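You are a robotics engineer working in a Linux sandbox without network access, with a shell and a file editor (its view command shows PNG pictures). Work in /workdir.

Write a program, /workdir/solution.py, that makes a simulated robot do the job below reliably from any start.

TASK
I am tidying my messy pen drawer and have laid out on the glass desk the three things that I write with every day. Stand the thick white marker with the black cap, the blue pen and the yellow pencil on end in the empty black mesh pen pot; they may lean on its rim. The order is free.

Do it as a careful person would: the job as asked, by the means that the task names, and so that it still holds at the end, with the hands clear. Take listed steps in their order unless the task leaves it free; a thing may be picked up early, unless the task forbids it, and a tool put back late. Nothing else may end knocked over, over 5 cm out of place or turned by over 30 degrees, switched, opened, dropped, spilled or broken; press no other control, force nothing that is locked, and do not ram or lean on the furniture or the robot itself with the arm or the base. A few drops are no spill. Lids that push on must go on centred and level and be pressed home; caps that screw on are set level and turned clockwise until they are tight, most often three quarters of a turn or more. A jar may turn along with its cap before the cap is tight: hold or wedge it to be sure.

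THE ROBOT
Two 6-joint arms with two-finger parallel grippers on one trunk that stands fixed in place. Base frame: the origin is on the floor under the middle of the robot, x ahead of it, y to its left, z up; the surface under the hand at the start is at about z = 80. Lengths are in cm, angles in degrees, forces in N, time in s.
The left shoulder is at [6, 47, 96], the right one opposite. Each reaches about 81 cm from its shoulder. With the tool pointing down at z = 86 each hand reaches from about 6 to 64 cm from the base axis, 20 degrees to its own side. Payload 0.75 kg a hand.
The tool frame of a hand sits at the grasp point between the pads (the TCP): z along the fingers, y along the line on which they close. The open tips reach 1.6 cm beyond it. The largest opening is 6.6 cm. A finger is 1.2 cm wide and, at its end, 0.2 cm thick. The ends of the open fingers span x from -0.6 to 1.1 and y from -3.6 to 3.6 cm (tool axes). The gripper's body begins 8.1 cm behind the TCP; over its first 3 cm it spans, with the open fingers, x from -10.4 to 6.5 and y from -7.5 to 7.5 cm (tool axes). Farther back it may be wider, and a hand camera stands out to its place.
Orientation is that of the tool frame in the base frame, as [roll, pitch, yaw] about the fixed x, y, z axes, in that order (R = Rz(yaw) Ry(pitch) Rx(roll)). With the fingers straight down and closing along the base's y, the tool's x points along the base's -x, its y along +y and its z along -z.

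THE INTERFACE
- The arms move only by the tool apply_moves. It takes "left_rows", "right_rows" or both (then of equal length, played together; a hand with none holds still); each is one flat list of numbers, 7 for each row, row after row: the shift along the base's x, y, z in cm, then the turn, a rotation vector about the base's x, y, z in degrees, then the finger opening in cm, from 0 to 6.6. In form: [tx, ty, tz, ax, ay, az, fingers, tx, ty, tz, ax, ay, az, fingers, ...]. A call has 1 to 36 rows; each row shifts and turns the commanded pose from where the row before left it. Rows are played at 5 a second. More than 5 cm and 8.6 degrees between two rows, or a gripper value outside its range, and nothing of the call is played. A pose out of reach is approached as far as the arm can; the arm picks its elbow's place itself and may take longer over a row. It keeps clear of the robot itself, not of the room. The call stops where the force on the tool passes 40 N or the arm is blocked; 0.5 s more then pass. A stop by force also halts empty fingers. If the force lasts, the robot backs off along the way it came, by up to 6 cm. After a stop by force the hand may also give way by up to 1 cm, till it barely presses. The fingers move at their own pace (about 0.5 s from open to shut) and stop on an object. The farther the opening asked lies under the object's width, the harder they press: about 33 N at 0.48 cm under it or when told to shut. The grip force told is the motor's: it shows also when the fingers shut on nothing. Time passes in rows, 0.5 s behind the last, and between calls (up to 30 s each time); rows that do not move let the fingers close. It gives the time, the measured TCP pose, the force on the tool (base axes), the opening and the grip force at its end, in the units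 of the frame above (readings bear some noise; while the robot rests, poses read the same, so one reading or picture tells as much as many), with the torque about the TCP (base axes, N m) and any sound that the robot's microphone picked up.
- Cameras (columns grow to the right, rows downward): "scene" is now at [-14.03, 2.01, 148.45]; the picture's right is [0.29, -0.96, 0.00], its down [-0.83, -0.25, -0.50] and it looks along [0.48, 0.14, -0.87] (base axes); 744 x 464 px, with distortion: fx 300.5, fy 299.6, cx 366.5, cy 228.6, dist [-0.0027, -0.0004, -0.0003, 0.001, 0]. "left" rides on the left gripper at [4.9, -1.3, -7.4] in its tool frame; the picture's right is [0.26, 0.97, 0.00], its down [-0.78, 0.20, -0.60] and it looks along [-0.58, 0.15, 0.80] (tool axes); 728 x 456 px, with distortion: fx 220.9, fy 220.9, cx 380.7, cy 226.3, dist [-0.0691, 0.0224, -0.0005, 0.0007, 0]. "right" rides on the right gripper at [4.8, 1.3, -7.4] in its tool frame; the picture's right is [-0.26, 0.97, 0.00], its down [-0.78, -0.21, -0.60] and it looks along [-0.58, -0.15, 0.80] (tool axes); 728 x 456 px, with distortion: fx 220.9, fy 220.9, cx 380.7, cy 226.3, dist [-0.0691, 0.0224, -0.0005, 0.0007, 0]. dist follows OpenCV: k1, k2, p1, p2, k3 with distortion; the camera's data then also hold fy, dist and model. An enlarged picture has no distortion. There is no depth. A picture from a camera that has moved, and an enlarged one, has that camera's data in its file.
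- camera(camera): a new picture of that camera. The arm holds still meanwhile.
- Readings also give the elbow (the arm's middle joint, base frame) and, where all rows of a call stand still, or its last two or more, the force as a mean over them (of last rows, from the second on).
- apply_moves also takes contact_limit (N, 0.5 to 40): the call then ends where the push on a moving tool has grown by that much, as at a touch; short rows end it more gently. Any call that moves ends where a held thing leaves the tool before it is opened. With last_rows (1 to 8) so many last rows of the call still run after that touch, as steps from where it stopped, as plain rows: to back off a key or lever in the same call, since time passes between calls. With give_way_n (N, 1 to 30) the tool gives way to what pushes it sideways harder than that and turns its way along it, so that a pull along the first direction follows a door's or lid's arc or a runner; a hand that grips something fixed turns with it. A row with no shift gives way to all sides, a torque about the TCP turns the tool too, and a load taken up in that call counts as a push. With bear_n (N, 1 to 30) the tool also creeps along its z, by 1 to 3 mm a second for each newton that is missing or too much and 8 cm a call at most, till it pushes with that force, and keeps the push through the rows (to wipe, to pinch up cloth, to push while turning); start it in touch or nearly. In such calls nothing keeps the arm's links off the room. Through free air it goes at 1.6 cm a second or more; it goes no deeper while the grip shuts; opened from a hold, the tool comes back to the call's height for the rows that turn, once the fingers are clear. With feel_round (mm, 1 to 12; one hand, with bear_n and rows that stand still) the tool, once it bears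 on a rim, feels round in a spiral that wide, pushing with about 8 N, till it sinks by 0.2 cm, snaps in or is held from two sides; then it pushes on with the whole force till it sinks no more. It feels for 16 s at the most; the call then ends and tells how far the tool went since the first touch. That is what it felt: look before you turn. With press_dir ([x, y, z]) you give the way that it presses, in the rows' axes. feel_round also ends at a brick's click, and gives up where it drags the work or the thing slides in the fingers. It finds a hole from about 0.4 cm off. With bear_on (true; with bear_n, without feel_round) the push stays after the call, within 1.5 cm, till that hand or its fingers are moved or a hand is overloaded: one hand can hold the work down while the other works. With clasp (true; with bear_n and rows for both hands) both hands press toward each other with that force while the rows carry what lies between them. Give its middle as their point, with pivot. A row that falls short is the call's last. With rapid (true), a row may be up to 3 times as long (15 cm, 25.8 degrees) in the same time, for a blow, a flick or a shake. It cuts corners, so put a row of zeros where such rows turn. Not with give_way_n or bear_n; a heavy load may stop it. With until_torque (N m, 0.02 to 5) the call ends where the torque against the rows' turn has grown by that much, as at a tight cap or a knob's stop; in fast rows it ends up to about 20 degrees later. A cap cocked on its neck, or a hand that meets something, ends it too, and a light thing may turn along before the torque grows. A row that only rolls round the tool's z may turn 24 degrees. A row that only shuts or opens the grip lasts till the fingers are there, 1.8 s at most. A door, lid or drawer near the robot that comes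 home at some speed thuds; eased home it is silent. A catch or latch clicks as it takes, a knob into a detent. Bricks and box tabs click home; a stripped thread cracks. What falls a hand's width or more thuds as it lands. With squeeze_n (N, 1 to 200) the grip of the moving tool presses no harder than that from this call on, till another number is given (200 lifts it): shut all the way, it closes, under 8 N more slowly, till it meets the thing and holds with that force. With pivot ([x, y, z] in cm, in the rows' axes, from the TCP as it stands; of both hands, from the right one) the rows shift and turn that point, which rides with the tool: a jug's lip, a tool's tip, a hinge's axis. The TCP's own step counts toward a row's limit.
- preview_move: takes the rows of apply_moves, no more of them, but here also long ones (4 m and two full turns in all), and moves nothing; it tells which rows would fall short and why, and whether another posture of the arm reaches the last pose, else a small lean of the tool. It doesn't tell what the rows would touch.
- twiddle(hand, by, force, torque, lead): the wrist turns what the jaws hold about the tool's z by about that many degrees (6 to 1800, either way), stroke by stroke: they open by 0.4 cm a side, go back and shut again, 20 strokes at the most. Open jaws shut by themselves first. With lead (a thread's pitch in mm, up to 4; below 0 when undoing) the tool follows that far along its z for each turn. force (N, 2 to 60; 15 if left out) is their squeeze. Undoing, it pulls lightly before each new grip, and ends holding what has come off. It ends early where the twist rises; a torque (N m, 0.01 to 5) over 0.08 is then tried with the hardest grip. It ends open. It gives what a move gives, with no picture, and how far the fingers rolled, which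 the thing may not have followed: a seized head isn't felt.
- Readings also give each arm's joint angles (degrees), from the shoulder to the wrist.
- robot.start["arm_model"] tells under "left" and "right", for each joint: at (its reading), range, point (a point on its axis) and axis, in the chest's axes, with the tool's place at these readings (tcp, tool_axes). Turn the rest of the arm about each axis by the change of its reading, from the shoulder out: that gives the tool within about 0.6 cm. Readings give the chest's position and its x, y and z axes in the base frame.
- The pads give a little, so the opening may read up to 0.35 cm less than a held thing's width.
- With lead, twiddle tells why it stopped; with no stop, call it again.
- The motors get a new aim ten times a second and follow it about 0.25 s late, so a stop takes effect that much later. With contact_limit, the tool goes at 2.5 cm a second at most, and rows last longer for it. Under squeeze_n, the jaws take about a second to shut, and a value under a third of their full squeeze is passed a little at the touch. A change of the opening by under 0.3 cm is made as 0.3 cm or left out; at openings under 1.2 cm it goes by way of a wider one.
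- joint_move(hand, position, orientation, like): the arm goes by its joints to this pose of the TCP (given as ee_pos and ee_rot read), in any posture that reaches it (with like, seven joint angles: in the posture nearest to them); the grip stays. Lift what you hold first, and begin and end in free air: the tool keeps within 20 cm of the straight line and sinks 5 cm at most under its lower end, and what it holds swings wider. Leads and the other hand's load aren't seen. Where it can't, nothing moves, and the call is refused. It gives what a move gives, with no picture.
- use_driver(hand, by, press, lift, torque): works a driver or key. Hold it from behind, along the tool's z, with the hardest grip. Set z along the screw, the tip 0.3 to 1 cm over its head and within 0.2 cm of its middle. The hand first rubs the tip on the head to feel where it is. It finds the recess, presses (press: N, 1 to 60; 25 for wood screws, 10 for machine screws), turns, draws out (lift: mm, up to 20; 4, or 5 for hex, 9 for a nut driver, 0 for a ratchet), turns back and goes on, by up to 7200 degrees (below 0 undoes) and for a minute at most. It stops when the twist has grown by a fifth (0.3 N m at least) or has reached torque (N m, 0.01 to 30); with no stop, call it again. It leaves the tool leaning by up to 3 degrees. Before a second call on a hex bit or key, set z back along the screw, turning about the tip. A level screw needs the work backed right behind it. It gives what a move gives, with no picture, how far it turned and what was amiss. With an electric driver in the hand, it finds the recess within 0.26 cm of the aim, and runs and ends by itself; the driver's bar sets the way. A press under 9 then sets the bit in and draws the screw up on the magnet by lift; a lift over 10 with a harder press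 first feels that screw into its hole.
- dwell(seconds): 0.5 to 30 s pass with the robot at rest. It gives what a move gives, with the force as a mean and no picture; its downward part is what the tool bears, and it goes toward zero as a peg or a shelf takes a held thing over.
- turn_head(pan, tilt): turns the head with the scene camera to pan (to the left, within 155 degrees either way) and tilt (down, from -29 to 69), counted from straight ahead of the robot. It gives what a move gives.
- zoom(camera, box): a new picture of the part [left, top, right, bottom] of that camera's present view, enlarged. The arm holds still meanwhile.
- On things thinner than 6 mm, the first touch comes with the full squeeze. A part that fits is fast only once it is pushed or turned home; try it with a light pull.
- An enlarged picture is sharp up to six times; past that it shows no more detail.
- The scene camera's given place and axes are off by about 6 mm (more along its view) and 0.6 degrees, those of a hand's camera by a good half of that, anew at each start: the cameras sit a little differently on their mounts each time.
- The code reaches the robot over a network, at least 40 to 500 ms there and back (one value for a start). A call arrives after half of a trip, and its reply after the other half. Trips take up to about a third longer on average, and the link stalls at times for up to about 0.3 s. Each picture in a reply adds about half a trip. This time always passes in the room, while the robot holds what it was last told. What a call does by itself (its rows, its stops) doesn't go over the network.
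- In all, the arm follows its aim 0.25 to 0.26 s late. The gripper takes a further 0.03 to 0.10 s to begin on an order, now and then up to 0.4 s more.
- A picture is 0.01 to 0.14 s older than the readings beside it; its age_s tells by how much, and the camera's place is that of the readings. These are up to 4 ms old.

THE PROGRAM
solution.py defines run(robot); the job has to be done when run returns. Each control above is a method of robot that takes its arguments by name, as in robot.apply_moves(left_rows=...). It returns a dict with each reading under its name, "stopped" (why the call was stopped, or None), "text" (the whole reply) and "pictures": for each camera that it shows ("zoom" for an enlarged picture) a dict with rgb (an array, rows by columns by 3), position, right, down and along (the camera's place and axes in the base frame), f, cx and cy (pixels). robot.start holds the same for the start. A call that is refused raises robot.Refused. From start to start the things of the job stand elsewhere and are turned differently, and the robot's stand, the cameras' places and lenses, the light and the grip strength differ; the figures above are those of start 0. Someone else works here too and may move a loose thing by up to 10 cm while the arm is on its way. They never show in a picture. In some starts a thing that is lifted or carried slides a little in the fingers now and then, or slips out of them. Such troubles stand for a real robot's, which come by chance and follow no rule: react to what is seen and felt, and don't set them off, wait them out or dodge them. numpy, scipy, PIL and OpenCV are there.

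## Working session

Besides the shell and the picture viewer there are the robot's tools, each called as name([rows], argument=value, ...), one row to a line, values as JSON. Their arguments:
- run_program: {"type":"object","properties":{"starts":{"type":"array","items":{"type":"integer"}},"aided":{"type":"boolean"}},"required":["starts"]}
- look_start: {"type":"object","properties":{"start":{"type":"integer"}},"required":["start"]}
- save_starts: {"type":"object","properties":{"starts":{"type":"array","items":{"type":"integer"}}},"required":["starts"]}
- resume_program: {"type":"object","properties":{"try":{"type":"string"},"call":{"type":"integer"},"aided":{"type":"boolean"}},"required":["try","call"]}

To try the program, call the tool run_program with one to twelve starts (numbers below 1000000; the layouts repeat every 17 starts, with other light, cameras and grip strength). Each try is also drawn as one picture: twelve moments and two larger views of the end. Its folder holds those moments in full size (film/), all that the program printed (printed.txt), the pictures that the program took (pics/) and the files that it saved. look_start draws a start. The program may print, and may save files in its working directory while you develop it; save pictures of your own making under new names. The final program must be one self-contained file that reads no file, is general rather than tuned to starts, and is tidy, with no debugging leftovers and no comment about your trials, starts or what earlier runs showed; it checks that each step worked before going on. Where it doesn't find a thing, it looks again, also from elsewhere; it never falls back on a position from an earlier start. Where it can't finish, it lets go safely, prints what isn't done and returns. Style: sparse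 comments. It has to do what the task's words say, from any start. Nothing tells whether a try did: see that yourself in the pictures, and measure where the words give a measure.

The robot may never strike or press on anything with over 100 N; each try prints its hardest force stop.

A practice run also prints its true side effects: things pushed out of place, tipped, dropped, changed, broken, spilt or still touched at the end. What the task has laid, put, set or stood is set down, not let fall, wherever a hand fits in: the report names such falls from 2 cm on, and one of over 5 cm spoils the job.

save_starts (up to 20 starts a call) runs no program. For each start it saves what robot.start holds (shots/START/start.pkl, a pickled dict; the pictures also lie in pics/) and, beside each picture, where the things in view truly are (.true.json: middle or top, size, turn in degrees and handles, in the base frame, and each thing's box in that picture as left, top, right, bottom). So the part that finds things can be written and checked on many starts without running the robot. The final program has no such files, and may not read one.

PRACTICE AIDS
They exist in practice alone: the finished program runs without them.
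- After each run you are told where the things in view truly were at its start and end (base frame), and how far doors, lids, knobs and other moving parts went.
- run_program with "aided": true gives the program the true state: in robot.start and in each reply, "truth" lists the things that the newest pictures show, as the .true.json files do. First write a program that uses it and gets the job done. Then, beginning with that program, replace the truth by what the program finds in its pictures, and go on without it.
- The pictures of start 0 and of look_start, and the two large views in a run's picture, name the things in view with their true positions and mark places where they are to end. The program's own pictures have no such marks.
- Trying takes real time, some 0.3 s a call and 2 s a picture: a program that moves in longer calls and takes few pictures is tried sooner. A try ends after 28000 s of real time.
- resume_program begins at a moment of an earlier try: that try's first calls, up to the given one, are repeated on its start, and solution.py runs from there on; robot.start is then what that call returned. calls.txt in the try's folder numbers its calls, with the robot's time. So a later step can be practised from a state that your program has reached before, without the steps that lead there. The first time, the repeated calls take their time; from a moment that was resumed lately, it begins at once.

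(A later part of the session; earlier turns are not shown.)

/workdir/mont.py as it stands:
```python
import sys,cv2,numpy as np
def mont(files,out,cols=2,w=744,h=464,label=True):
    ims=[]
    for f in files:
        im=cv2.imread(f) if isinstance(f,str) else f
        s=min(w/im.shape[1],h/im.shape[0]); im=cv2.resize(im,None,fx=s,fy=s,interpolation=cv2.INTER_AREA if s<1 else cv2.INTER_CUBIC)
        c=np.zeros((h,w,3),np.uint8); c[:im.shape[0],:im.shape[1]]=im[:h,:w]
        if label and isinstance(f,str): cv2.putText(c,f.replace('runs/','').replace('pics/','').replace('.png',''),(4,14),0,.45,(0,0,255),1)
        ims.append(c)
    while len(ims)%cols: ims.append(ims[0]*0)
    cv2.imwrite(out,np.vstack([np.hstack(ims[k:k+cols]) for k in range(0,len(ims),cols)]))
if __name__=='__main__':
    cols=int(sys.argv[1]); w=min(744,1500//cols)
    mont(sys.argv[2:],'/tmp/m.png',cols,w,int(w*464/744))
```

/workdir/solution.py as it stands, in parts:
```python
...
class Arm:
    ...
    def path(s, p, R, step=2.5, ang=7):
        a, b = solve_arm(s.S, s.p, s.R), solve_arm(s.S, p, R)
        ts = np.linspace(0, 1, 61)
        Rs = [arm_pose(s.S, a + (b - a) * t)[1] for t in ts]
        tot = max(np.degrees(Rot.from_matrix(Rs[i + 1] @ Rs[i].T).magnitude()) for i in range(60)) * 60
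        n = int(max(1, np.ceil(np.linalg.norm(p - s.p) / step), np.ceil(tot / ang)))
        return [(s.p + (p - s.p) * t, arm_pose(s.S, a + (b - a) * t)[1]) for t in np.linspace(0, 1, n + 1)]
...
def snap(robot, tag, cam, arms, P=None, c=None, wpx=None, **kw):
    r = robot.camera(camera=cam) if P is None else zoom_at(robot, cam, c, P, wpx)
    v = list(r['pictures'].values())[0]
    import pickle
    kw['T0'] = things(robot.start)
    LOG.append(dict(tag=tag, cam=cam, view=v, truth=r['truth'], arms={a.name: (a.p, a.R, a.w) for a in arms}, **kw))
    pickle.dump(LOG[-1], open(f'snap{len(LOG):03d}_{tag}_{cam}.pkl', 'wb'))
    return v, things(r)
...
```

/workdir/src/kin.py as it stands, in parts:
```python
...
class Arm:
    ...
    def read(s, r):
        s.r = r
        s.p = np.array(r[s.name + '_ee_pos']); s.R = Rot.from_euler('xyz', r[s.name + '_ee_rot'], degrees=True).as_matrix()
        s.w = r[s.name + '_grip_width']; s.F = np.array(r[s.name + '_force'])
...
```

View /tmp/m.png

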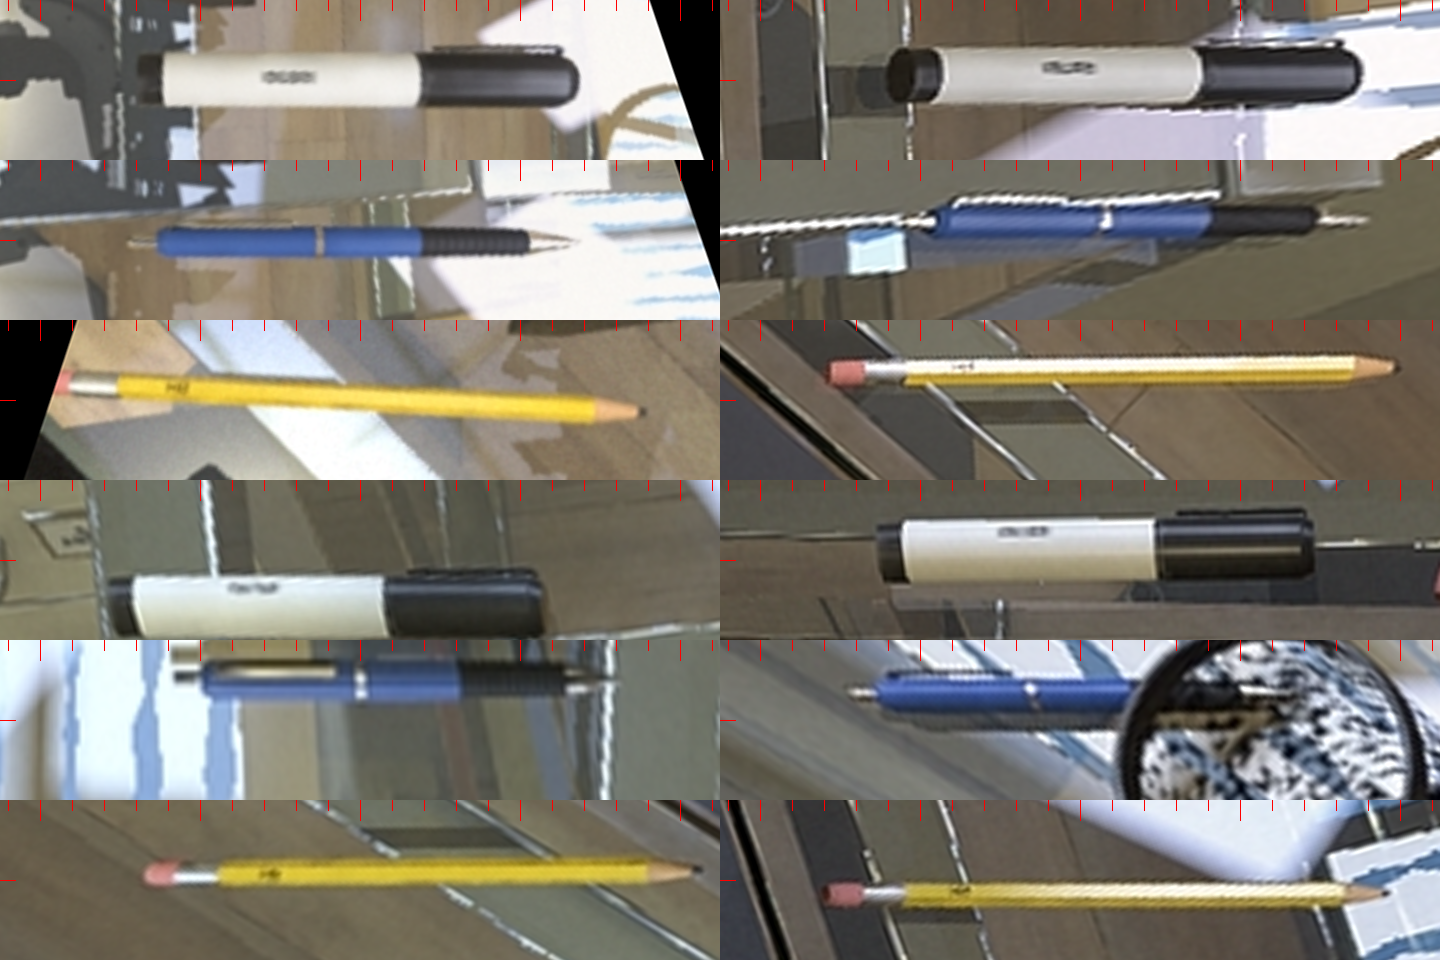

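```bash
cd /workdir; cat > src/a_head.py <<'E'
"""Stand the marker, the blue pen and the pencil in the mesh pen pot.

Lengths are in cm and angles in degrees, in the base frame unless said otherwise.
"""
import copy
import itertools
from collections import namedtuple

import cv2
import numpy as np
from scipy.spatial.transform import Rotation

UP = np.array([0.0, 0.0, 1.0])
DESK_Z = 80.0
DESK_MIDDLE = np.array([42.0, -3.0, DESK_Z])
POT_RADIUS, POT_INNER, POT_HEIGHT, POT_FLOOR = 4.0, 3.7, 9.8, 0.4
UPPER_ARM, FOREARM, HAND_LENGTH = 30.6, 30.0, 20.0
FINGER_REACH, FINGER_HALF_WIDTH, WIDE_OPEN = 1.6, 0.55, 6.6

# zones: (colour, from, to) along the pen; grips: distance of the grip from either end.
Pen = namedtuple("Pen", "name length radius zones grips")
PENS = (
    Pen("marker", 13.5, 0.87, (("black", 0, 0.8), ("white", 0.8, 8.7), ("black", 8.7, 13.5)), (1.9, 1.9)),
    Pen("blue pen", 14.2, 0.48, (("blue", 1.0, 9.2), ("black", 9.2, 12.6)), (2.3, 3.0)),
    Pen("pencil", 17.2, 0.38, (("pink", 0, 1.05), ("yellow", 2.3, 15.5)), (3.2, 3.2)),
)


def norm(v):
    return np.linalg.norm(v, axis=-1)


def unit(v):
    return v / np.maximum(norm(v), 1e-9)[..., None]


def dot(a, b):
    return (a * b).sum(-1)


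def ramp(x, zero, one):
    return np.clip((x - zero) / (one - zero), 0, 1)


def heading(degrees):
    a = np.radians(degrees)
    return np.stack([np.cos(a), np.sin(a), 0 * a], -1)


def bearing(v):
    return np.degrees(np.arctan2(v[..., 1], v[..., 0]))


def turn(axis, degrees):
    return Rotation.from_rotvec(axis * degrees, degrees=True).as_matrix()


def turn_onto(a, b):
    """The smallest rotation that takes direction a to direction b."""
    axis = np.cross(a, b)
    return turn(unit(axis), np.degrees(np.arctan2(norm(axis), a @ b)))


def angle_between(r1, r2):
    return np.degrees(np.arccos(np.clip(((r1 * r2).sum((-1, -2)) - 1) / 2, -1, 1)))


def spread(reach, step):
    n = int(round(reach / step))
    return np.arange(-n, n + 1) * step


def grid(*axes):
    return np.stack(np.meshgrid(*axes, indexing="ij"), -1).reshape(-1, len(axes))


def segment_distance(points, ends):
    along = ends[1] - ends[0]
    t = np.clip((points - ends[0]) @ along / (along @ along), 0, 1)
    return norm(points - ends[0] - t[..., None] * along)


def finger_points(opening, side):
    """Points on the outline of one finger, in the tool frame."""
    points = []
    for back in range(8):
        flare = 0.37 * min(back, 6)
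        for x in np.linspace(-1, 1, 2 + back // 2) * (FINGER_HALF_WIDTH + flare):
            points += [[x, side * (opening / 2 + y), FINGER_REACH - back] for y in (0, 0.2 + flare)]
    return np.array(points)


E
cat > src/b_vision.py <<'E'
# ---------------------------------------------------------------- seeing

NEUTRAL = 0.3
ACROSS = np.array([-1.0, -0.6, 0.0, 0.6, 1.0], np.float32)


class View:
    """A picture as a pinhole camera with planes of log brightness, blueness, redness and visibility."""

    def __init__(self, picture, blur=0.7):
        rgb = picture["rgb"].astype(np.float32)
        seen = np.ones(rgb.shape[:2], np.float32)
        self.position = np.array(picture["position"], float)
        self.axes = np.array([picture["right"], picture["down"], picture["along"]], float)
        self.lens = np.array([[picture["f"], 0, picture["cx"]],
                              [0, picture.get("fy", picture["f"]), picture["cy"]], [0, 0, 1.0]])
        if "dist" in picture:
            rgb, seen = (cv2.undistort(a, self.lens, np.array(picture["dist"], float)) for a in (rgb, seen))
        red, green, blue = np.moveaxis(np.log(cv2.GaussianBlur(rgb, (0, 0), blur) + 8), -1, 0)
        self.planes = np.dstack([(red + green + blue) / 3, blue - (red + green) / 2, red - green, seen])

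    def hide(self, points):
        """Marks what lies behind the convex hull of the points as not seen."""
        points = points[(points - self.position) @ self.axes[2] > 0.5]
        mask = np.ones(self.planes.shape[:2], np.uint8)
        cv2.fillConvexPoly(mask, cv2.convexHull(self.pixels(points).astype(np.int32)), 0)
        self.planes[..., 3] *= mask

    def moved(self, rotation, shift=0.0):
        view = copy.copy(self)
        view.axes, view.position = self.axes @ rotation.T, self.position + shift
        return view

    def pixels(self, points):
        h = (points - self.position).astype(np.float32) @ (self.lens @ self.axes).T.astype(np.float32)
        return h[..., :2] / np.maximum(h[..., 2:], 0.01)

    def sample(self, points):
        pixels = self.pixels(points).reshape(-1, 2)
        padded = np.resize(pixels, (len(pixels) // 1024 + 1, 1024, 2))
        values = cv2.remap(self.planes, np.clip(padded, -9, 9999), None, cv2.INTER_LINEAR)
        return values.reshape(-1, 4)[:len(pixels)].reshape(*points.shape[:-1], 4)


def colour_match(samples, colour):
    light, blue, red = samples[..., 0], samples[..., 1], samples[..., 2]
    if colour == "yellow":
        return ramp(blue, -0.45, -1.0) * ramp(red + 0.15 * blue, 0.28, 0.14) * ramp(light, 3.6, 4.0)
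    if colour == "blue":
        return ramp(blue, 0.15, 0.5) * ramp(light, 5.35, 5.05) * ramp(light, 3.0, 3.4)
    if colour == "pink":
        return ramp(red + 0.5 * blue, 0.08, 0.25)
    if colour == "white":
        return ramp(light, 4.45, 5.0) * ramp(abs(blue + 0.08), 0.5, 0.3)
    return ramp(light, 4.65, 4.2) * ramp(abs(blue), 0.55, 0.35)


def bar_evidence(across, colour):
    """How well five samples across a bar (flank, three on it, flank) show it in that colour."""
    inside = [colour_match(s, colour) for s in across[1:4]]
    match = sum(inside) / 3
    if colour in ("yellow", "blue"):
        match = (match + np.maximum.reduce(inside)) / 2
    edges = sum(ramp(norm(across[a][..., :3] - across[b][..., :3]), 0.04, 0.4) for a, b in ((0, 1), (4, 3)))
    seen = across[1][..., 3] * across[3][..., 3]
    return NEUTRAL + seen * (match * (0.15 + 0.425 * edges) - NEUTRAL)


def flank_offset(view, pen, point):
    return 1.2 * pen.radius + 1.6 * norm(point - view.position) / view.lens[0, 0]


def pen_score(view, pen, ends):
    """From 0 to 1, how well the view shows the pen between each pair of ends (n, 2, 3)."""
    if len(ends) > 2000:
        return np.concatenate([pen_score(view, pen, part) for part in np.array_split(ends, len(ends) // 2000 + 1)])
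    start, along = ends[:, 0], (ends[:, 1] - ends[:, 0]) / pen.length
    side = unit(np.cross(along, start - view.position))
    facing = unit(np.cross(along, side))
    offsets = ACROSS * pen.radius
    offsets[[0, 4]] = ACROSS[[0, 4]] * flank_offset(view, pen, ends.mean((0, 1)))
    surface = (start + offsets[:, None, None] * side
               + pen.radius * np.sqrt(1 - ACROSS ** 2)[:, None, None] * facing)[:, :, None]
    body, borders, total = [], [], 0.0
    for colour, first, last in pen.zones:
        stations = np.linspace(first + 0.25, last - 0.25, 2 + int((last - first) / 0.8))
        weight = (last - first) * (0.6 if colour == "black" else 1.0)
        body.append(weight * bar_evidence(view.sample(surface + stations[:, None] * along[:, None]), colour).mean(-1))
        stations = np.array([first + 0.2, last - 0.2, first - 0.2, last + 0.2])
        samples = view.sample(surface[1:4] + stations[:, None] * along[:, None])
        match, seen = colour_match(samples, colour).mean(0), samples[..., 3].min(0)
        step = np.maximum(match[:, :2] - match[:, 2:], 0)
        borders.append((NEUTRAL + seen[:, :2] * seen[:, 2:] * (step - NEUTRAL)).mean(-1))
        total += weight
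    return 0.8 * sum(body) / total + 0.2 * np.mean(borders, 0)


def improve(score, ends, moves, reach, step):
    """Tries every mix of the given moves (each a shift of the two ends) and keeps the best."""
    trials = ends + np.tensordot(grid(*[spread(reach, step)] * len(moves)), np.array(moves), 1)
    scores = score(trials)
    return trials[scores.argmax()], scores.max()


def each_end(direction):
    return [[direction, 0 * direction], [0 * direction, direction]]


def sweep_desk(view, pen, centre, reach):
    """Rough places of a pen lying within reach of centre, the likeliest first."""
    pitch, found = 0.25, []
    line = spread(reach + pen.length / 2, pitch)
    middle = np.array([centre[0], centre[1], DESK_Z + pen.radius])
    inner = np.flatnonzero(abs(line) <= reach)
    for yaw in range(0, 180, 4):
        along, side = heading(yaw), heading(yaw + 90)
        plane = middle + line[inner, None, None] * side + line[None, :, None] * along
        offsets = ACROSS * pen.radius
        offsets[[0, 4]] = ACROSS[[0, 4]] * flank_offset(view, pen, middle)
        offsets /= np.sqrt(1 - min(0.8, (side @ unit(middle - view.position)) ** 2))
        across = [view.sample(plane + offset * side) for offset in offsets]
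        sums = {colour: np.pad(bar_evidence(across, colour).cumsum(1), ((0, 0), (1, 1)), "edge")
                for colour in {zone[0] for zone in pen.zones}}
        for way in (1, -1):
            score = 0
            for colour, first, last in pen.zones:
                a, b = (np.clip(inner + int(round(way * (s - pen.length / 2) / pitch)), 0, len(line)) for s in (first, last))
                score = score + abs(sums[colour][:, b] - sums[colour][:, a]) * (0.6 if colour == "black" else 1.0)
            row, column = np.unravel_index(score.argmax(), score.shape)
            found.append((score.max(), plane[row, inner[column]] + np.outer([-way, way], along) * pen.length / 2))
    return [ends for _, ends in sorted(found, key=lambda f: -f[0])]


def find_lying(view, pen, centre, reach, give=0.5):
    """The ends of a pen lying on the desk, and its score. Its length may seem off by twice give."""
    rough = []
    for ends in sweep_desk(view, pen, centre, reach):
        if all(norm(ends - other).max() > 2.5 for other in rough) and len(rough) < 6:
            rough.append(ends)

    def score(trials):
        stretch = abs(norm(trials[:, 1] - trials[:, 0]) - pen.length)
        return pen_score(view, pen, trials) - 0.1 * (stretch / (2 * give)) ** 4

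    def refine(ends):
        for step in (0.15, 0.06):
            along = unit(ends[1] - ends[0])
            ends, _ = improve(score, ends, each_end(np.cross(UP, along)), 5 * step, step)
            ends, best = improve(score, ends, each_end(along), 10 * step, 1.5 * step)
        return ends, best

    return max(map(refine, rough), key=lambda fit: fit[1])


def pot_score(view, feet):
    """From 0 to 1, how well the view shows the dark rim and base of a pot standing at each foot (n, 3)."""
    if len(feet) > 4000:
        return np.concatenate([pot_score(view, part) for part in np.array_split(feet, len(feet) // 4000 + 1)])
    around = heading(np.arange(0, 360, 10))

    def ring(radius, height):
        samples = view.sample(feet[:, None] + radius * around + height * UP)
        return np.where(samples[..., 3] > 0.9, samples[..., 0], np.nan)

    def darker(a, b):
        return np.nan_to_num(ramp(b - a, 0.0, 0.5))

    inner, rim, outer = (ring(POT_RADIUS + d, POT_HEIGHT - 0.2) for d in (-0.75, -0.2, 0.35))
    base, beside = ring(POT_RADIUS - 0.3, 0.3), ring(POT_RADIUS + 0.45, 0.3)
    dark = np.nan_to_num(ramp(rim, 4.9, 4.4))
    rim_score = (dark * (0.4 * darker(rim, inner) + 0.6 * darker(rim, outer))).mean(1)
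    base_score = (darker(base, beside) * np.nan_to_num(ramp(base, 4.9, 4.4))).mean(1)
    return 0.6 * rim_score + 0.4 * base_score


def find_pot(view, centre, reach):
    foot = np.array([centre[0], centre[1], DESK_Z])
    for span, step in ((reach, 0.25), (0.3, 0.06)):
        feet = foot + grid(spread(span, step), spread(span, step), [0.0])
        scores = pot_score(view, feet)
        foot = feet[scores.argmax()]
    return foot, scores.max()


def align_on_pot(view, pot):
    """Turns and shifts a hand's view, whose pose is only roughly known, till it shows the pot where it stands."""
    rim = pot + POT_HEIGHT * UP
    for span, step, depths, rolls in ((4.6, 0.2, spread(1.5, 1.5), spread(4, 4)),
                                      (0.3, 0.1, spread(1.2, 0.4), spread(4, 1))):
        ray = unit(rim - view.position)
        side = unit(np.cross(ray, UP))
        shifts = grid(spread(span, step), spread(span, step), depths) @ [side, np.cross(ray, side), ray]
        fits = []
        for roll in rolls:
            rolled = view.moved(turn(ray, roll))
            scores = pot_score(rolled, pot + shifts)
            fits.append((scores.max(), rolled, shifts[scores.argmax()]))
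        score, view, shift = max(fits, key=lambda fit: fit[0])
        seen = rim + shift - view.position
        view = view.moved(turn_onto(seen, ray), ray * (norm(rim - view.position) - norm(seen)))
    return view, score


E
cat > ev1.py <<'E'
import sys,pickle,glob,time
exec(open('src/a_head.py').read()+open('src/b_vision.py').read())
np.set_printoptions(precision=2,suppress=True)
TN={'marker':'marker pen','blue pen':'rubber-grip pen','pencil':'pencil'}
def tr(d): return {t['name']:t for t in d['truth'] if 'centre' in t}
for f in sorted(glob.glob('runs/00[56]*/snap*_desk_*')+glob.glob('runs/00[56]*/snap*_hover_*')+glob.glob('runs/00[56]*/snap*_touch_*')+glob.glob('runs/00[56]*/snap*_above_[lr]*')):
    d=pickle.load(open(f,'rb')); v=View(d['view']); T=tr(d); t0=time.time(); s=f[5:-4]
    if d['tag']=='above':
        if 'pen pot' not in T: continue
        p=np.r_[T['pen pot']['centre'][:2],80]; v2,sc=align_on_pot(v,p); print(s,round(sc,2),Rotation.from_matrix(v2.axes.T@v.axes).as_rotvec(degrees=True),v2.position-v.position,round(time.time()-t0,1)); continue
    if d['cam']=='scene':
        p,sc=find_pot(v,DESK_MIDDLE,32); s+=f" pot {sc:.2f} {p[:2]-T['pen pot']['centre'][:2] if 'pen pot' in T else p}"
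    else:
        p,R,w=d['arms'][d['cam']]
        for sd in (1,-1): v.hide(finger_points(w,sd)@R.T+p)
    for pen in PENS:
        t=T.get(TN[pen.name])
        if d['cam']!='scene' and (d['pen']!=TN[pen.name] or not t): continue
        e,sc=find_lying(v,pen,DESK_MIDDLE,40) if d['cam']=='scene' else find_lying(v,pen,t['centre'],5,1)
        s+=f" | {pen.name[:3]} {sc:.2f} "+(f"{(e.mean(0)-t['centre'])[:2]} {(bearing(e[1]-e[0])-t['yaw']+180)%360-180:.0f} {norm(e[1]-e[0])-pen.length:.1f}" if t and t['centre'][2]<82 else 'none')
    print(s,round(time.time()-t0,1))
E
python3 ev1.py
```

```text
005_start1/snap002_desk_scene pot 0.55 [52.31 -0.12 80.  ] | mar 0.80 [-2.81 -0.22] 177 0.2 | blu 0.90 [ 1.49 -0.46] 0 0.3 | pen 0.60 [1.13 0.15] -0 0.5 7.7
005_start1/snap004_hover_right | mar 0.85 [-0.25  0.02] 0 -0.3 0.2
005_start1/snap007_touch_right | mar 0.63 [-3.81  1.56] -177 -1.1 0.2
005_start1/snap009_desk_scene pot 0.56 [52.31 -0.12 80.  ] | mar 0.91 [ 1.24 -0.32] 0 0.3 | blu 0.91 [ 1.48 -0.46] 0 0.3 | pen 0.61 [1.13 0.15] -0 0.5 7.5
005_start1/snap011_hover_right | blu 0.87 [-0.23  0.03] -0 -0.4 0.1
005_start1/snap014_touch_right | blu 0.77 [-0.09 -0.01] -0 -0.2 0.1
005_start1/snap017_above_left 0.59 [ 4.33 -4.26 -5.56] [-0.22  1.06  0.54] 0.2
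005_start1/snap025_desk_scene pot 0.57 [52.25 -0.06 80.  ] | mar 0.91 [ 1.24 -0.32] 0 0.3 | blu 0.55 none | pen 0.61 [1.13 0.15] -0 0.5 7.0
005_start1/snap027_hover_left | pen 0.76 [-0.14 -0.3 ] 3 1.5 0.1
005_start1/snap030_touch_left | pen 0.72 [0.85 0.75] 4 -0.5 0.1
005_start1/snap033_above_right 0.67 [-0.34  0.16  0.17] [ 0.07  0.35 -0.18] 0.2
006_start0/snap002_desk_scene pot 0.69 [-1.74 -1.52] | mar 0.94 [-1.14 -1.02] -0 -0.1 | blu 0.67 [-1.21 -1.03] -2 -0.5 | pen 0.89 [-1.41 -1.63] -1 0.0 7.1
006_start0/snap003_hover_right | mar 0.65 [-0.84 -0.42] 4 -0.6 0.1
006_start0/snap006_desk_scene pot 0.68 [-1.74 -1.52] | mar 0.93 [-1.08 -1.05] -1 -0.1 | blu 0.67 [-1.21 -1.03] -2 -0.5 | pen 0.89 [-1.41 -1.63] -1 0.0 6.3
006_start0/snap007_hover_left | mar 0.84 [-0.32  0.85] -4 -1.6 0.1
006_start0/snap010_touch_left | mar 0.66 [-1.61  1.79] -5 -0.6 0.1
006_start0/snap014_above_right 0.57 [ 3.81  5.87 -4.84] [-0.21 -1.08  0.57] 0.2
006_start0/snap023_desk_scene pot 0.68 [-1.69 -1.45] | mar 0.75 none | blu 0.66 [-1.21 -1.03] -2 -0.5 | pen 0.89 [-1.41 -1.63] -1 0.0 6.9
006_start0/snap024_hover_right | blu 0.90 [-0.64 -0.11] 2 -1.1 0.1
006_start0/snap027_touch_right | blu 0.76 [-0.89  0.2 ] 3 -1.0 0.1
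006_start0/snap029_desk_scene pot 0.68 [-1.69 -1.45] | mar 0.76 none | blu 0.69 [-1.21 -1.01] -1 -0.4 | pen 0.89 [-1.41 -1.63] -0 0.0 7.0
006_start0/snap030_hover_right | blu 0.76 [-0.08 -0.9 ] 3 -1.3 0.1
006_start0/snap033_touch_right | blu 0.43 [-0.5  -1.22] 5 -1.2 0.1
006_start0/snap035_desk_scene pot 0.68 [-1.69 -1.45] | mar 0.75 none | blu 0.70 [-1.18 -0.96] -1 -0.4 | pen 0.89 [-1.41 -1.63] -1 0.0 6.9
006_start0/snap036_hover_right | blu 0.77 [-0.06 -0.95] 3 -1.2 0.1
006_start0/snap039_touch_right | blu 0.48 [-0.54 -1.13] 4 -1.3 0.1
006_start0/snap043_above_left 0.46 [-5.56 -4.36  3.98] [-0.1   0.51  0.27] 0.2
006_start6/snap002_desk_scene pot 0.72 [0.29 0.58] | mar 0.97 [0.58 0.51] -1 0.0 | blu 0.86 [0.56 0.57] 0 -0.4 | pen 0.45 [0.54 0.65] 0 0.4 7.2
006_start6/snap003_hover_left | mar 0.77 [ 0.21 -0.29] 1 0.4 0.2
006_start6/snap006_touch_left | mar 0.69 [ 0.82 -0.01] 2 -0.3 0.2
006_start6/snap010_above_right 0.63 [ 2.74  4.42 -1.5 ] [ 0.07  0.33 -0.18] 0.3
006_start6/snap019_desk_scene pot 0.69 [0.29 0.58] | mar 0.67 none | blu 0.62 [0.68 0.56] -0 -0.5 | pen 0.44 [0.59 0.67] 0 0.3 7.7
```

```bash
cd /workdir; cat > ev2.py <<'E'
import sys,pickle,glob,time
exec(open('src/a_head.py').read()+open('src/b_vision.py').read())
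from mont import mont
ims=[]
for f in sys.argv[1:]:
    d=pickle.load(open(f,'rb')); v=View(d['view']); im=d['view']['rgb'][...,::-1].copy()
    for pen,col in zip(PENS,[(0,0,255),(255,0,255),(0,255,0)]):
        e,sc=find_lying(v,pen,DESK_MIDDLE,40); u=v.pixels(e).astype(int)
        cv2.circle(im,tuple(u[0]),7,col,1); cv2.circle(im,tuple(u[1]),3,col,1); cv2.putText(im,f'{sc:.2f}',tuple(u[1]+8),0,.5,col,1)
    ims.append(im)
mont(ims,'/tmp/m.png',2)
E
python3 ev2.py runs/005_start1/snap025_desk* runs/006_start0/snap023_desk* runs/006_start6/snap019_desk* runs/005_start1/snap002_desk*
```

```text
(no output)
```

View /tmp/m.png

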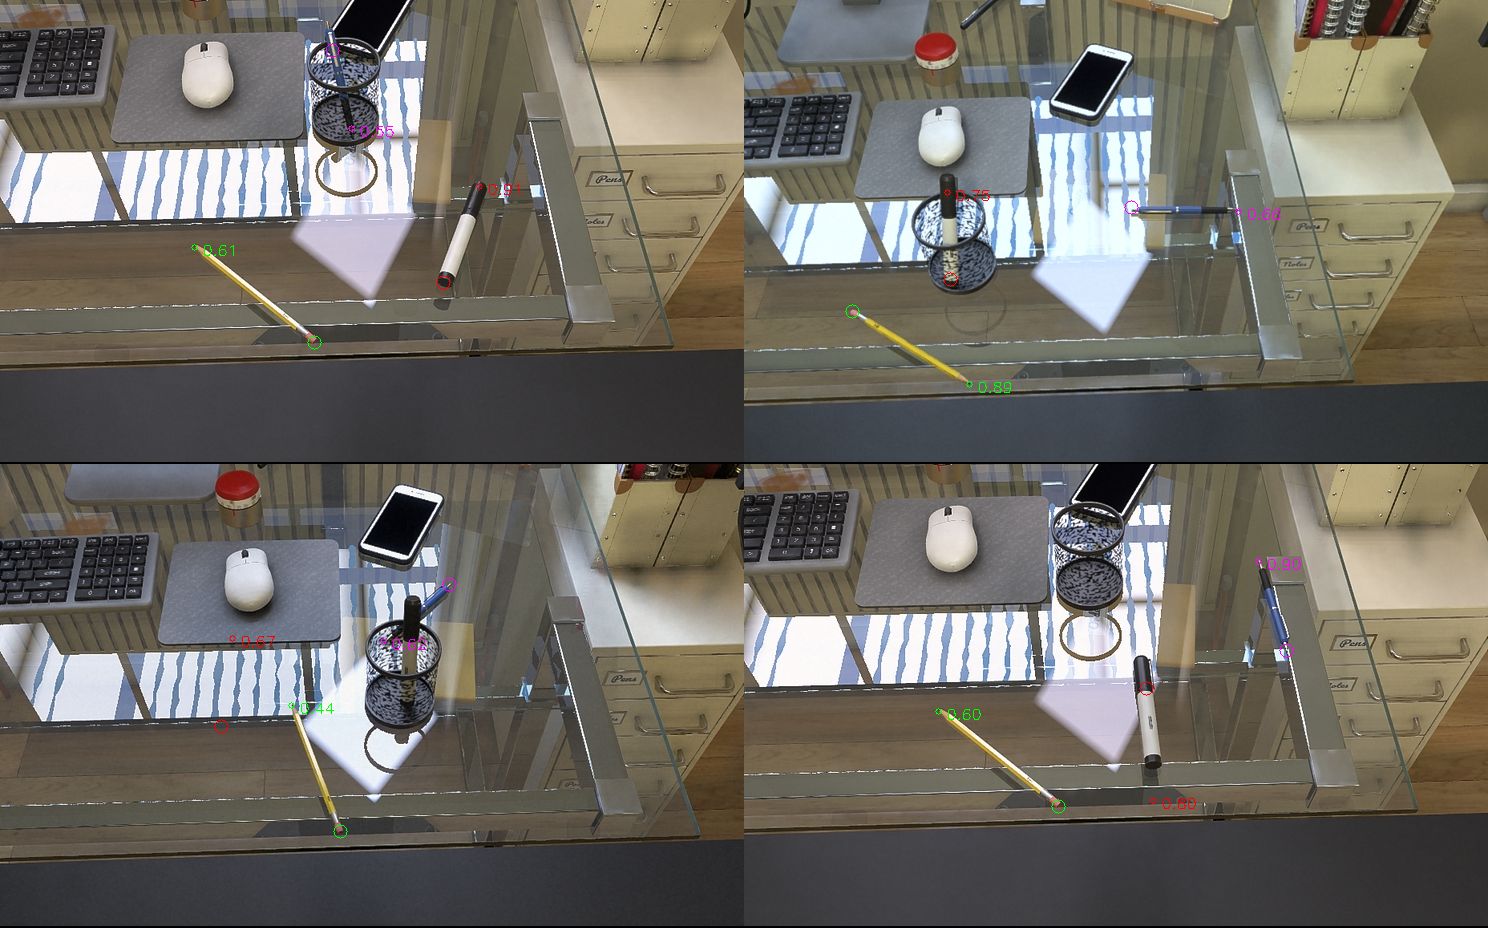

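```bash
cd /workdir; python3 - <<'E'
s=open('src/b_vision.py').read()
a=s.index('def find_lying'); b=s.index('def pot_score')
s=s[:a]+'''def fit_lying(view, pen, ends, reach, give):
    """Fits a pen on the desk within reach of the given ends. Its length may seem off by twice give."""
    def score(trials):
        stretch = abs(norm(trials[:, 1] - trials[:, 0]) - pen.length)
        return pen_score(view, pen, trials) - 0.1 * (stretch / (2 * give)) ** 4

    along = unit(ends[1] - ends[0])
    ends = ends.mean(0) + np.outer([-0.5, 0.5], along) * pen.length
    sideways = spread(reach, 0.2)
    trials = ends + np.tensordot(grid(sideways, sideways, spread(reach + 0.5, 0.7)),
                                 each_end(np.cross(UP, along)) + [[along, along]], 1)
    ends = trials[score(trials).argmax()]
    for step in (0.15, 0.06):
        along = unit(ends[1] - ends[0])
        ends, _ = improve(score, ends, each_end(along), 12 * step, 1.2 * step)
        ends, best = improve(score, ends, each_end(np.cross(UP, along)), 3 * step, step)
    return ends, best


def find_lying(view, pen, centre, reach, give):
    """Places where the pen may lie on the desk, as (ends, score), the likeliest first."""
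    rough = distinct(sweep_desk(view, pen, centre, reach), 1.5, 10)
    return sorted((fit_lying(view, pen, ends, 0.6, give) for ends in rough), key=lambda fit: -fit[1])


def polish(score, ends, length):
    """Refines a pen's place in space, keeping its length."""
    def keep_length(trials):
        along = unit(trials[..., 1, :] - trials[..., 0, :])[..., None, :]
        return trials.mean(-2, keepdims=True) + along * [[-length / 2], [length / 2]]

    for step in (0.2, 0.08):
        along = unit(ends[1] - ends[0])
        side = unit(np.cross(along, [1.0, 0.0, 0.1]))
        ends, _ = improve(score, ends, [[along, along]], 12 * step, step)
        ends, best = improve(lambda t: score(keep_length(t)), ends,
                             each_end(side) + each_end(np.cross(along, side)), 2 * step, step)
        ends = keep_length(ends)
    return ends, best


def fit_held(views, pen, expected, top, reach):
    """Finds the held pen in two views. Its end number top is the one near the fingers."""
    def score(trials):
        stray = np.maximum(norm(trials[:, top] - expected[top]) - 1.5, 0)
        return sum(pen_score(view, pen, trials) for view in views) / len(views) - 0.02 * stray

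    along = unit(expected[1] - expected[0])
    options = []
    for view, other in (views, views[::-1]):
        # Shifts along the other view's line of sight show in this view alone.
        sight = expected.mean(0) - other.position
        side = unit(sight - along * (sight @ along))
        moves = np.array(each_end(side))[[top, 1 - top]]
        shifts = np.tensordot(grid(spread(min(reach, 2.6), 0.2), spread(reach, 0.2)), moves, 1)
        scores = np.max([pen_score(view, pen, expected + shifts + slide * along) for slide in spread(2.4, 0.8)], 0)
        options.append(distinct(shifts[np.argsort(-scores)[:400]], 0.9, 3))
    fits = [polish(score, expected + a + b, pen.length) for a, b in itertools.product(*options)]
    return max(fits, key=lambda fit: fit[1])


def fit_standing(views, pen, pot, tops=(0, 1)):
    """The likeliest place of the pen standing in the pot with one of the given ends up, and its score."""
    def score(trials):
        sunk = abs(trials[..., 2].min(1) - (DESK_Z + POT_FLOOR + 0.3 * pen.radius))
        return sum(pen_score(view, pen, trials) for view in views) / len(views) - 0.05 * np.maximum(sunk - 0.5, 0)

    disc = grid(spread(POT_INNER, 0.5), spread(POT_INNER, 0.5), [0.0])
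    disc = disc[norm(disc) < POT_INNER - pen.radius + 0.5]
    feet = pot + np.repeat(disc, len(disc), 0) + (POT_FLOOR + 0.3 * pen.radius) * UP
    rims = pot + np.tile(disc, (len(disc), 1)) + POT_HEIGHT * UP
    upright = np.stack([feet, feet + unit(rims - feet) * pen.length], 1)
    trials = np.concatenate([upright if top else upright[:, ::-1] for top in tops])
    rough = distinct(trials[np.argsort(-score(trials))[:300]], 1.2, 4)
    return max((polish(score, ends, pen.length) for ends in rough), key=lambda fit: fit[1])


'''+s[b:]
s=s.replace('''def sweep_desk(''','''def distinct(candidates, apart, count):
    kept = []
    for ends in candidates:
        if all(norm(ends - other).max() > apart for other in kept):
            kept.append(ends)
            if len(kept) == count:
                break
    return kept


def sweep_desk(''')
s=s.replace("return ramp(light, 4.65, 4.2) * ramp(abs(blue), 0.55, 0.35)","return ramp(light, 4.55, 4.05) * ramp(abs(blue), 0.55, 0.35)")
open('src/b_vision.py','w').write(s)
E
cat > src/c_plan.py <<'E'
# ---------------------------------------------------------------- planning

# top: the end to be gripped; side: +1 with the hand's camera under the leaning tool, -1 with it on top.
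Grasp = namedtuple("Grasp", "top side tilt roll skew")
Lane = namedtuple("Lane", "foot up")

BODY_POINTS = np.array(
    [[x, y, z] for x in (-2, 1, 3.6) for y in np.linspace(-7.5, 7.5, 7) for z in (-6.8, -10)]
    + [[6.5, y, z] for y in (-2.2, 2.2) for z in (-7, -9)]
    + [[x, y, z] for x, z in ((-10.4, -9.4), (-8.4, -10), (-6.2, -11), (-10, -12.5)) for y in (-2.2, 0, 2.2)]
    + [[x, y, z] for x in (-3, 3) for y in (-3, 3) for z in (-13, -17, -21)])


def hand_points(opening):
    return np.vstack([BODY_POINTS, finger_points(opening, 1), finger_points(opening, -1)])


def posed(points, position, rotation):
    return points @ np.swapaxes(rotation, -1, -2) + position[..., None, :]


def leaning_tool(azimuth, tilt, side=1):
    """The tool pointing down, tipped by tilt toward the azimuth."""
    out = heading(azimuth)
    z = np.sin(np.radians(tilt)) * out - np.cos(np.radians(tilt)) * UP
    y = side * np.cross(UP, out)
    return np.column_stack([np.cross(y, z), y, z])


def posture(shoulder, position, rotation):
    """Waist, rise of the upper arm, rise of the forearm, forearm roll, wrist bend and wrist roll."""
    y, z = rotation[..., 1], rotation[..., 2]
    wrist = position - HAND_LENGTH * z - shoulder
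    span = np.clip(norm(wrist), 1, UPPER_ARM + FOREARM)
    out = heading(bearing(wrist))
    rise = (np.arctan2(wrist[..., 2], dot(wrist, out))
            + np.arccos(np.clip((UPPER_ARM ** 2 + span ** 2 - FOREARM ** 2) / (2 * UPPER_ARM * span), -1, 1)))
    forearm = unit(wrist - UPPER_ARM * (np.cos(rise)[..., None] * out + np.sin(rise)[..., None] * UP))
    left, hinge = np.cross(UP, out), unit(np.cross(forearm, z))
    return np.degrees(np.stack([
        np.radians(bearing(wrist)), rise, np.arctan2(forearm[..., 2], dot(forearm, out)),
        np.arctan2(dot(left, z), dot(np.cross(left, forearm), z)), np.arccos(np.clip(dot(forearm, z), -1, 1)),
        np.arctan2(dot(np.cross(hinge, y), z), dot(hinge, y))], -1))


def tool_pose(shoulder, joints):
    out = heading(joints[0])
    left = np.cross(UP, out)
    upper, forearm = turn(left, -joints[1]) @ out, turn(left, -joints[2]) @ out
    hinge = turn(forearm, joints[3]) @ left
    z = turn(hinge, joints[4]) @ forearm
    y = turn(z, joints[5]) @ hinge
    return shoulder + UPPER_ARM * upper + FOREARM * forearm + HAND_LENGTH * z, np.column_stack([np.cross(y, z), y, z])


def strain(shoulder, position, rotation):
    """A cost that grows toward the limits of the joints and is infinite beyond them."""
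    _, rise, forearm, twist, bend, roll = np.moveaxis(posture(shoulder, position, rotation), -1, 0)
    elbow = rise - forearm
    spare = np.min([135 - rise, rise - 13, elbow - 20, 142 - elbow, 135 - abs(twist),
                    bend - 16, 120 - bend, 168 - abs(roll)], 0)
    cost = abs(twist) / 90 + abs(roll) / 300 + 1.5 * ramp(elbow, 60, 20) + 3 * ramp(spare, 14, 0)
    return np.where(spare > 0, cost, np.inf)


def within_reach(shoulder, position, rotation):
    """The position, drawn toward the shoulder's axis as far as the arm needs."""
    wrist = position - HAND_LENGTH * rotation[:, 2] - shoulder
    excess = norm(wrist[:2]) - np.sqrt(max((UPPER_ARM + FOREARM - 1.2) ** 2 - wrist[2] ** 2, 0))
    return position - max(excess, 0) * heading(bearing(wrist))


def clearance(points, pot, pens):
    """The gap between each set of points and the pot or the given pens."""
    gap = np.hypot(np.maximum(norm(points[..., :2] - pot[:2]) - POT_RADIUS, 0),
                   np.maximum(points[..., 2] - DESK_Z - POT_HEIGHT, 0))
    for pen, ends in pens.items():
        gap = np.minimum(gap, segment_distance(points, ends) - pen.radius)
    return gap.min(-1)


def pick_opening(pen, grasp):
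    return 2 * pen.radius + (2.8 if abs(grasp.roll) < 10 else 2.2)


def release_opening(pen):
    return 2 * pen.radius + 1.4


def grasp_pose(pen, ends, grasp):
    """The tool's pose with the fingertips on the desk on either side of the pen."""
    top, foot = ends[grasp.top], ends[1 - grasp.top]
    grip = top + (foot - top) * pen.grips[grasp.top] / pen.length
    azimuth = bearing(foot - top) + grasp.skew
    rotation = turn(heading(azimuth), grasp.roll) @ leaning_tool(azimuth, grasp.tilt, grasp.side)
    height = tip_depth(rotation, 2 * pen.radius)
    return grip + rotation[:, 2] * (height - pen.radius) / rotation[2, 2], rotation


def tip_depth(rotation, opening):
    """How far the lowest fingertip lies under the tool's origin."""
    return abs(rotation[2]) @ [FINGER_HALF_WIDTH, opening / 2 + 0.1, FINGER_REACH]


def ends_in_hand(pen, grasp):
    """Where a grasp should leave the pen's two ends, in the tool frame."""
    ends = np.array([[0, 0, DESK_Z + pen.radius], [pen.length, 0, DESK_Z + pen.radius]])
    position, rotation = grasp_pose(pen, ends, grasp._replace(roll=0, skew=0))
    return (ends - position) @ rotation


def free_lanes(pen, pot, standing):
    """For each way of leaning, the roomiest line into the pot, as (lane, cost)."""
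    disc = grid(spread(POT_INNER, 0.3), spread(POT_INNER, 0.3), [0.0])
    feet = pot + disc[norm(disc) < POT_INNER - pen.radius] + POT_FLOOR * UP
    lanes = []
    for lean, azimuth in itertools.product((6, 13, 20), range(0, 360, 30)):
        up = turn(heading(azimuth + 90), lean) @ UP
        starts = feet + pen.radius * np.sin(np.radians(lean)) * UP
        line = starts[:, None] + np.arange(0, 20, 0.5)[:, None] * up
        inside = line[:, line[0, :, 2] < DESK_Z + POT_HEIGHT + 0.3]
        gap = POT_INNER - norm(inside[..., :2] - pot[:2]).max(1)
        for other, ends in standing.items():
            gap = np.minimum(gap, segment_distance(line, ends).min(1) - other.radius)
        room = gap.max() - pen.radius
        lanes.append((Lane(starts[gap.argmax()], up), 6 * max(1.3 - room, 0) + (1.2 if lean < 10 else 0)))
    return lanes


def lane_pose(lane, held, top, rotation, height):
    """The tool's pose, turned least from rotation, that holds the pen in the lane with its foot at a height."""
    rotation = turn_onto(rotation @ unit(held[top] - held[1 - top]), lane.up) @ rotation
    foot = lane.foot + lane.up * (height - lane.foot[2]) / lane.up[2]
    return foot - rotation @ held[1 - top], rotation


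def entry_height(standing):
    return max([DESK_Z + POT_HEIGHT + 1] + [ends[:, 2].max() for ends in standing.values()]) + 2


def plan_insertion(shoulder, pen, held, top, pot, standing, lanes, eye, near=None):
    """The best (cost, lane, tool rotation) for standing the held pen in the pot, in sight of the eye."""
    points = hand_points(release_opening(pen))
    best = (np.inf, None, None)
    for lane, lane_cost in lanes:
        _, first = lane_pose(lane, held, top, np.eye(3) if near is None else near, lane.foot[2])
        rotations = Rotation.from_rotvec(np.outer(np.arange(0, 360, 15), lane.up), degrees=True).as_matrix() @ first
        positions = lane.foot - rotations @ held[1 - top]
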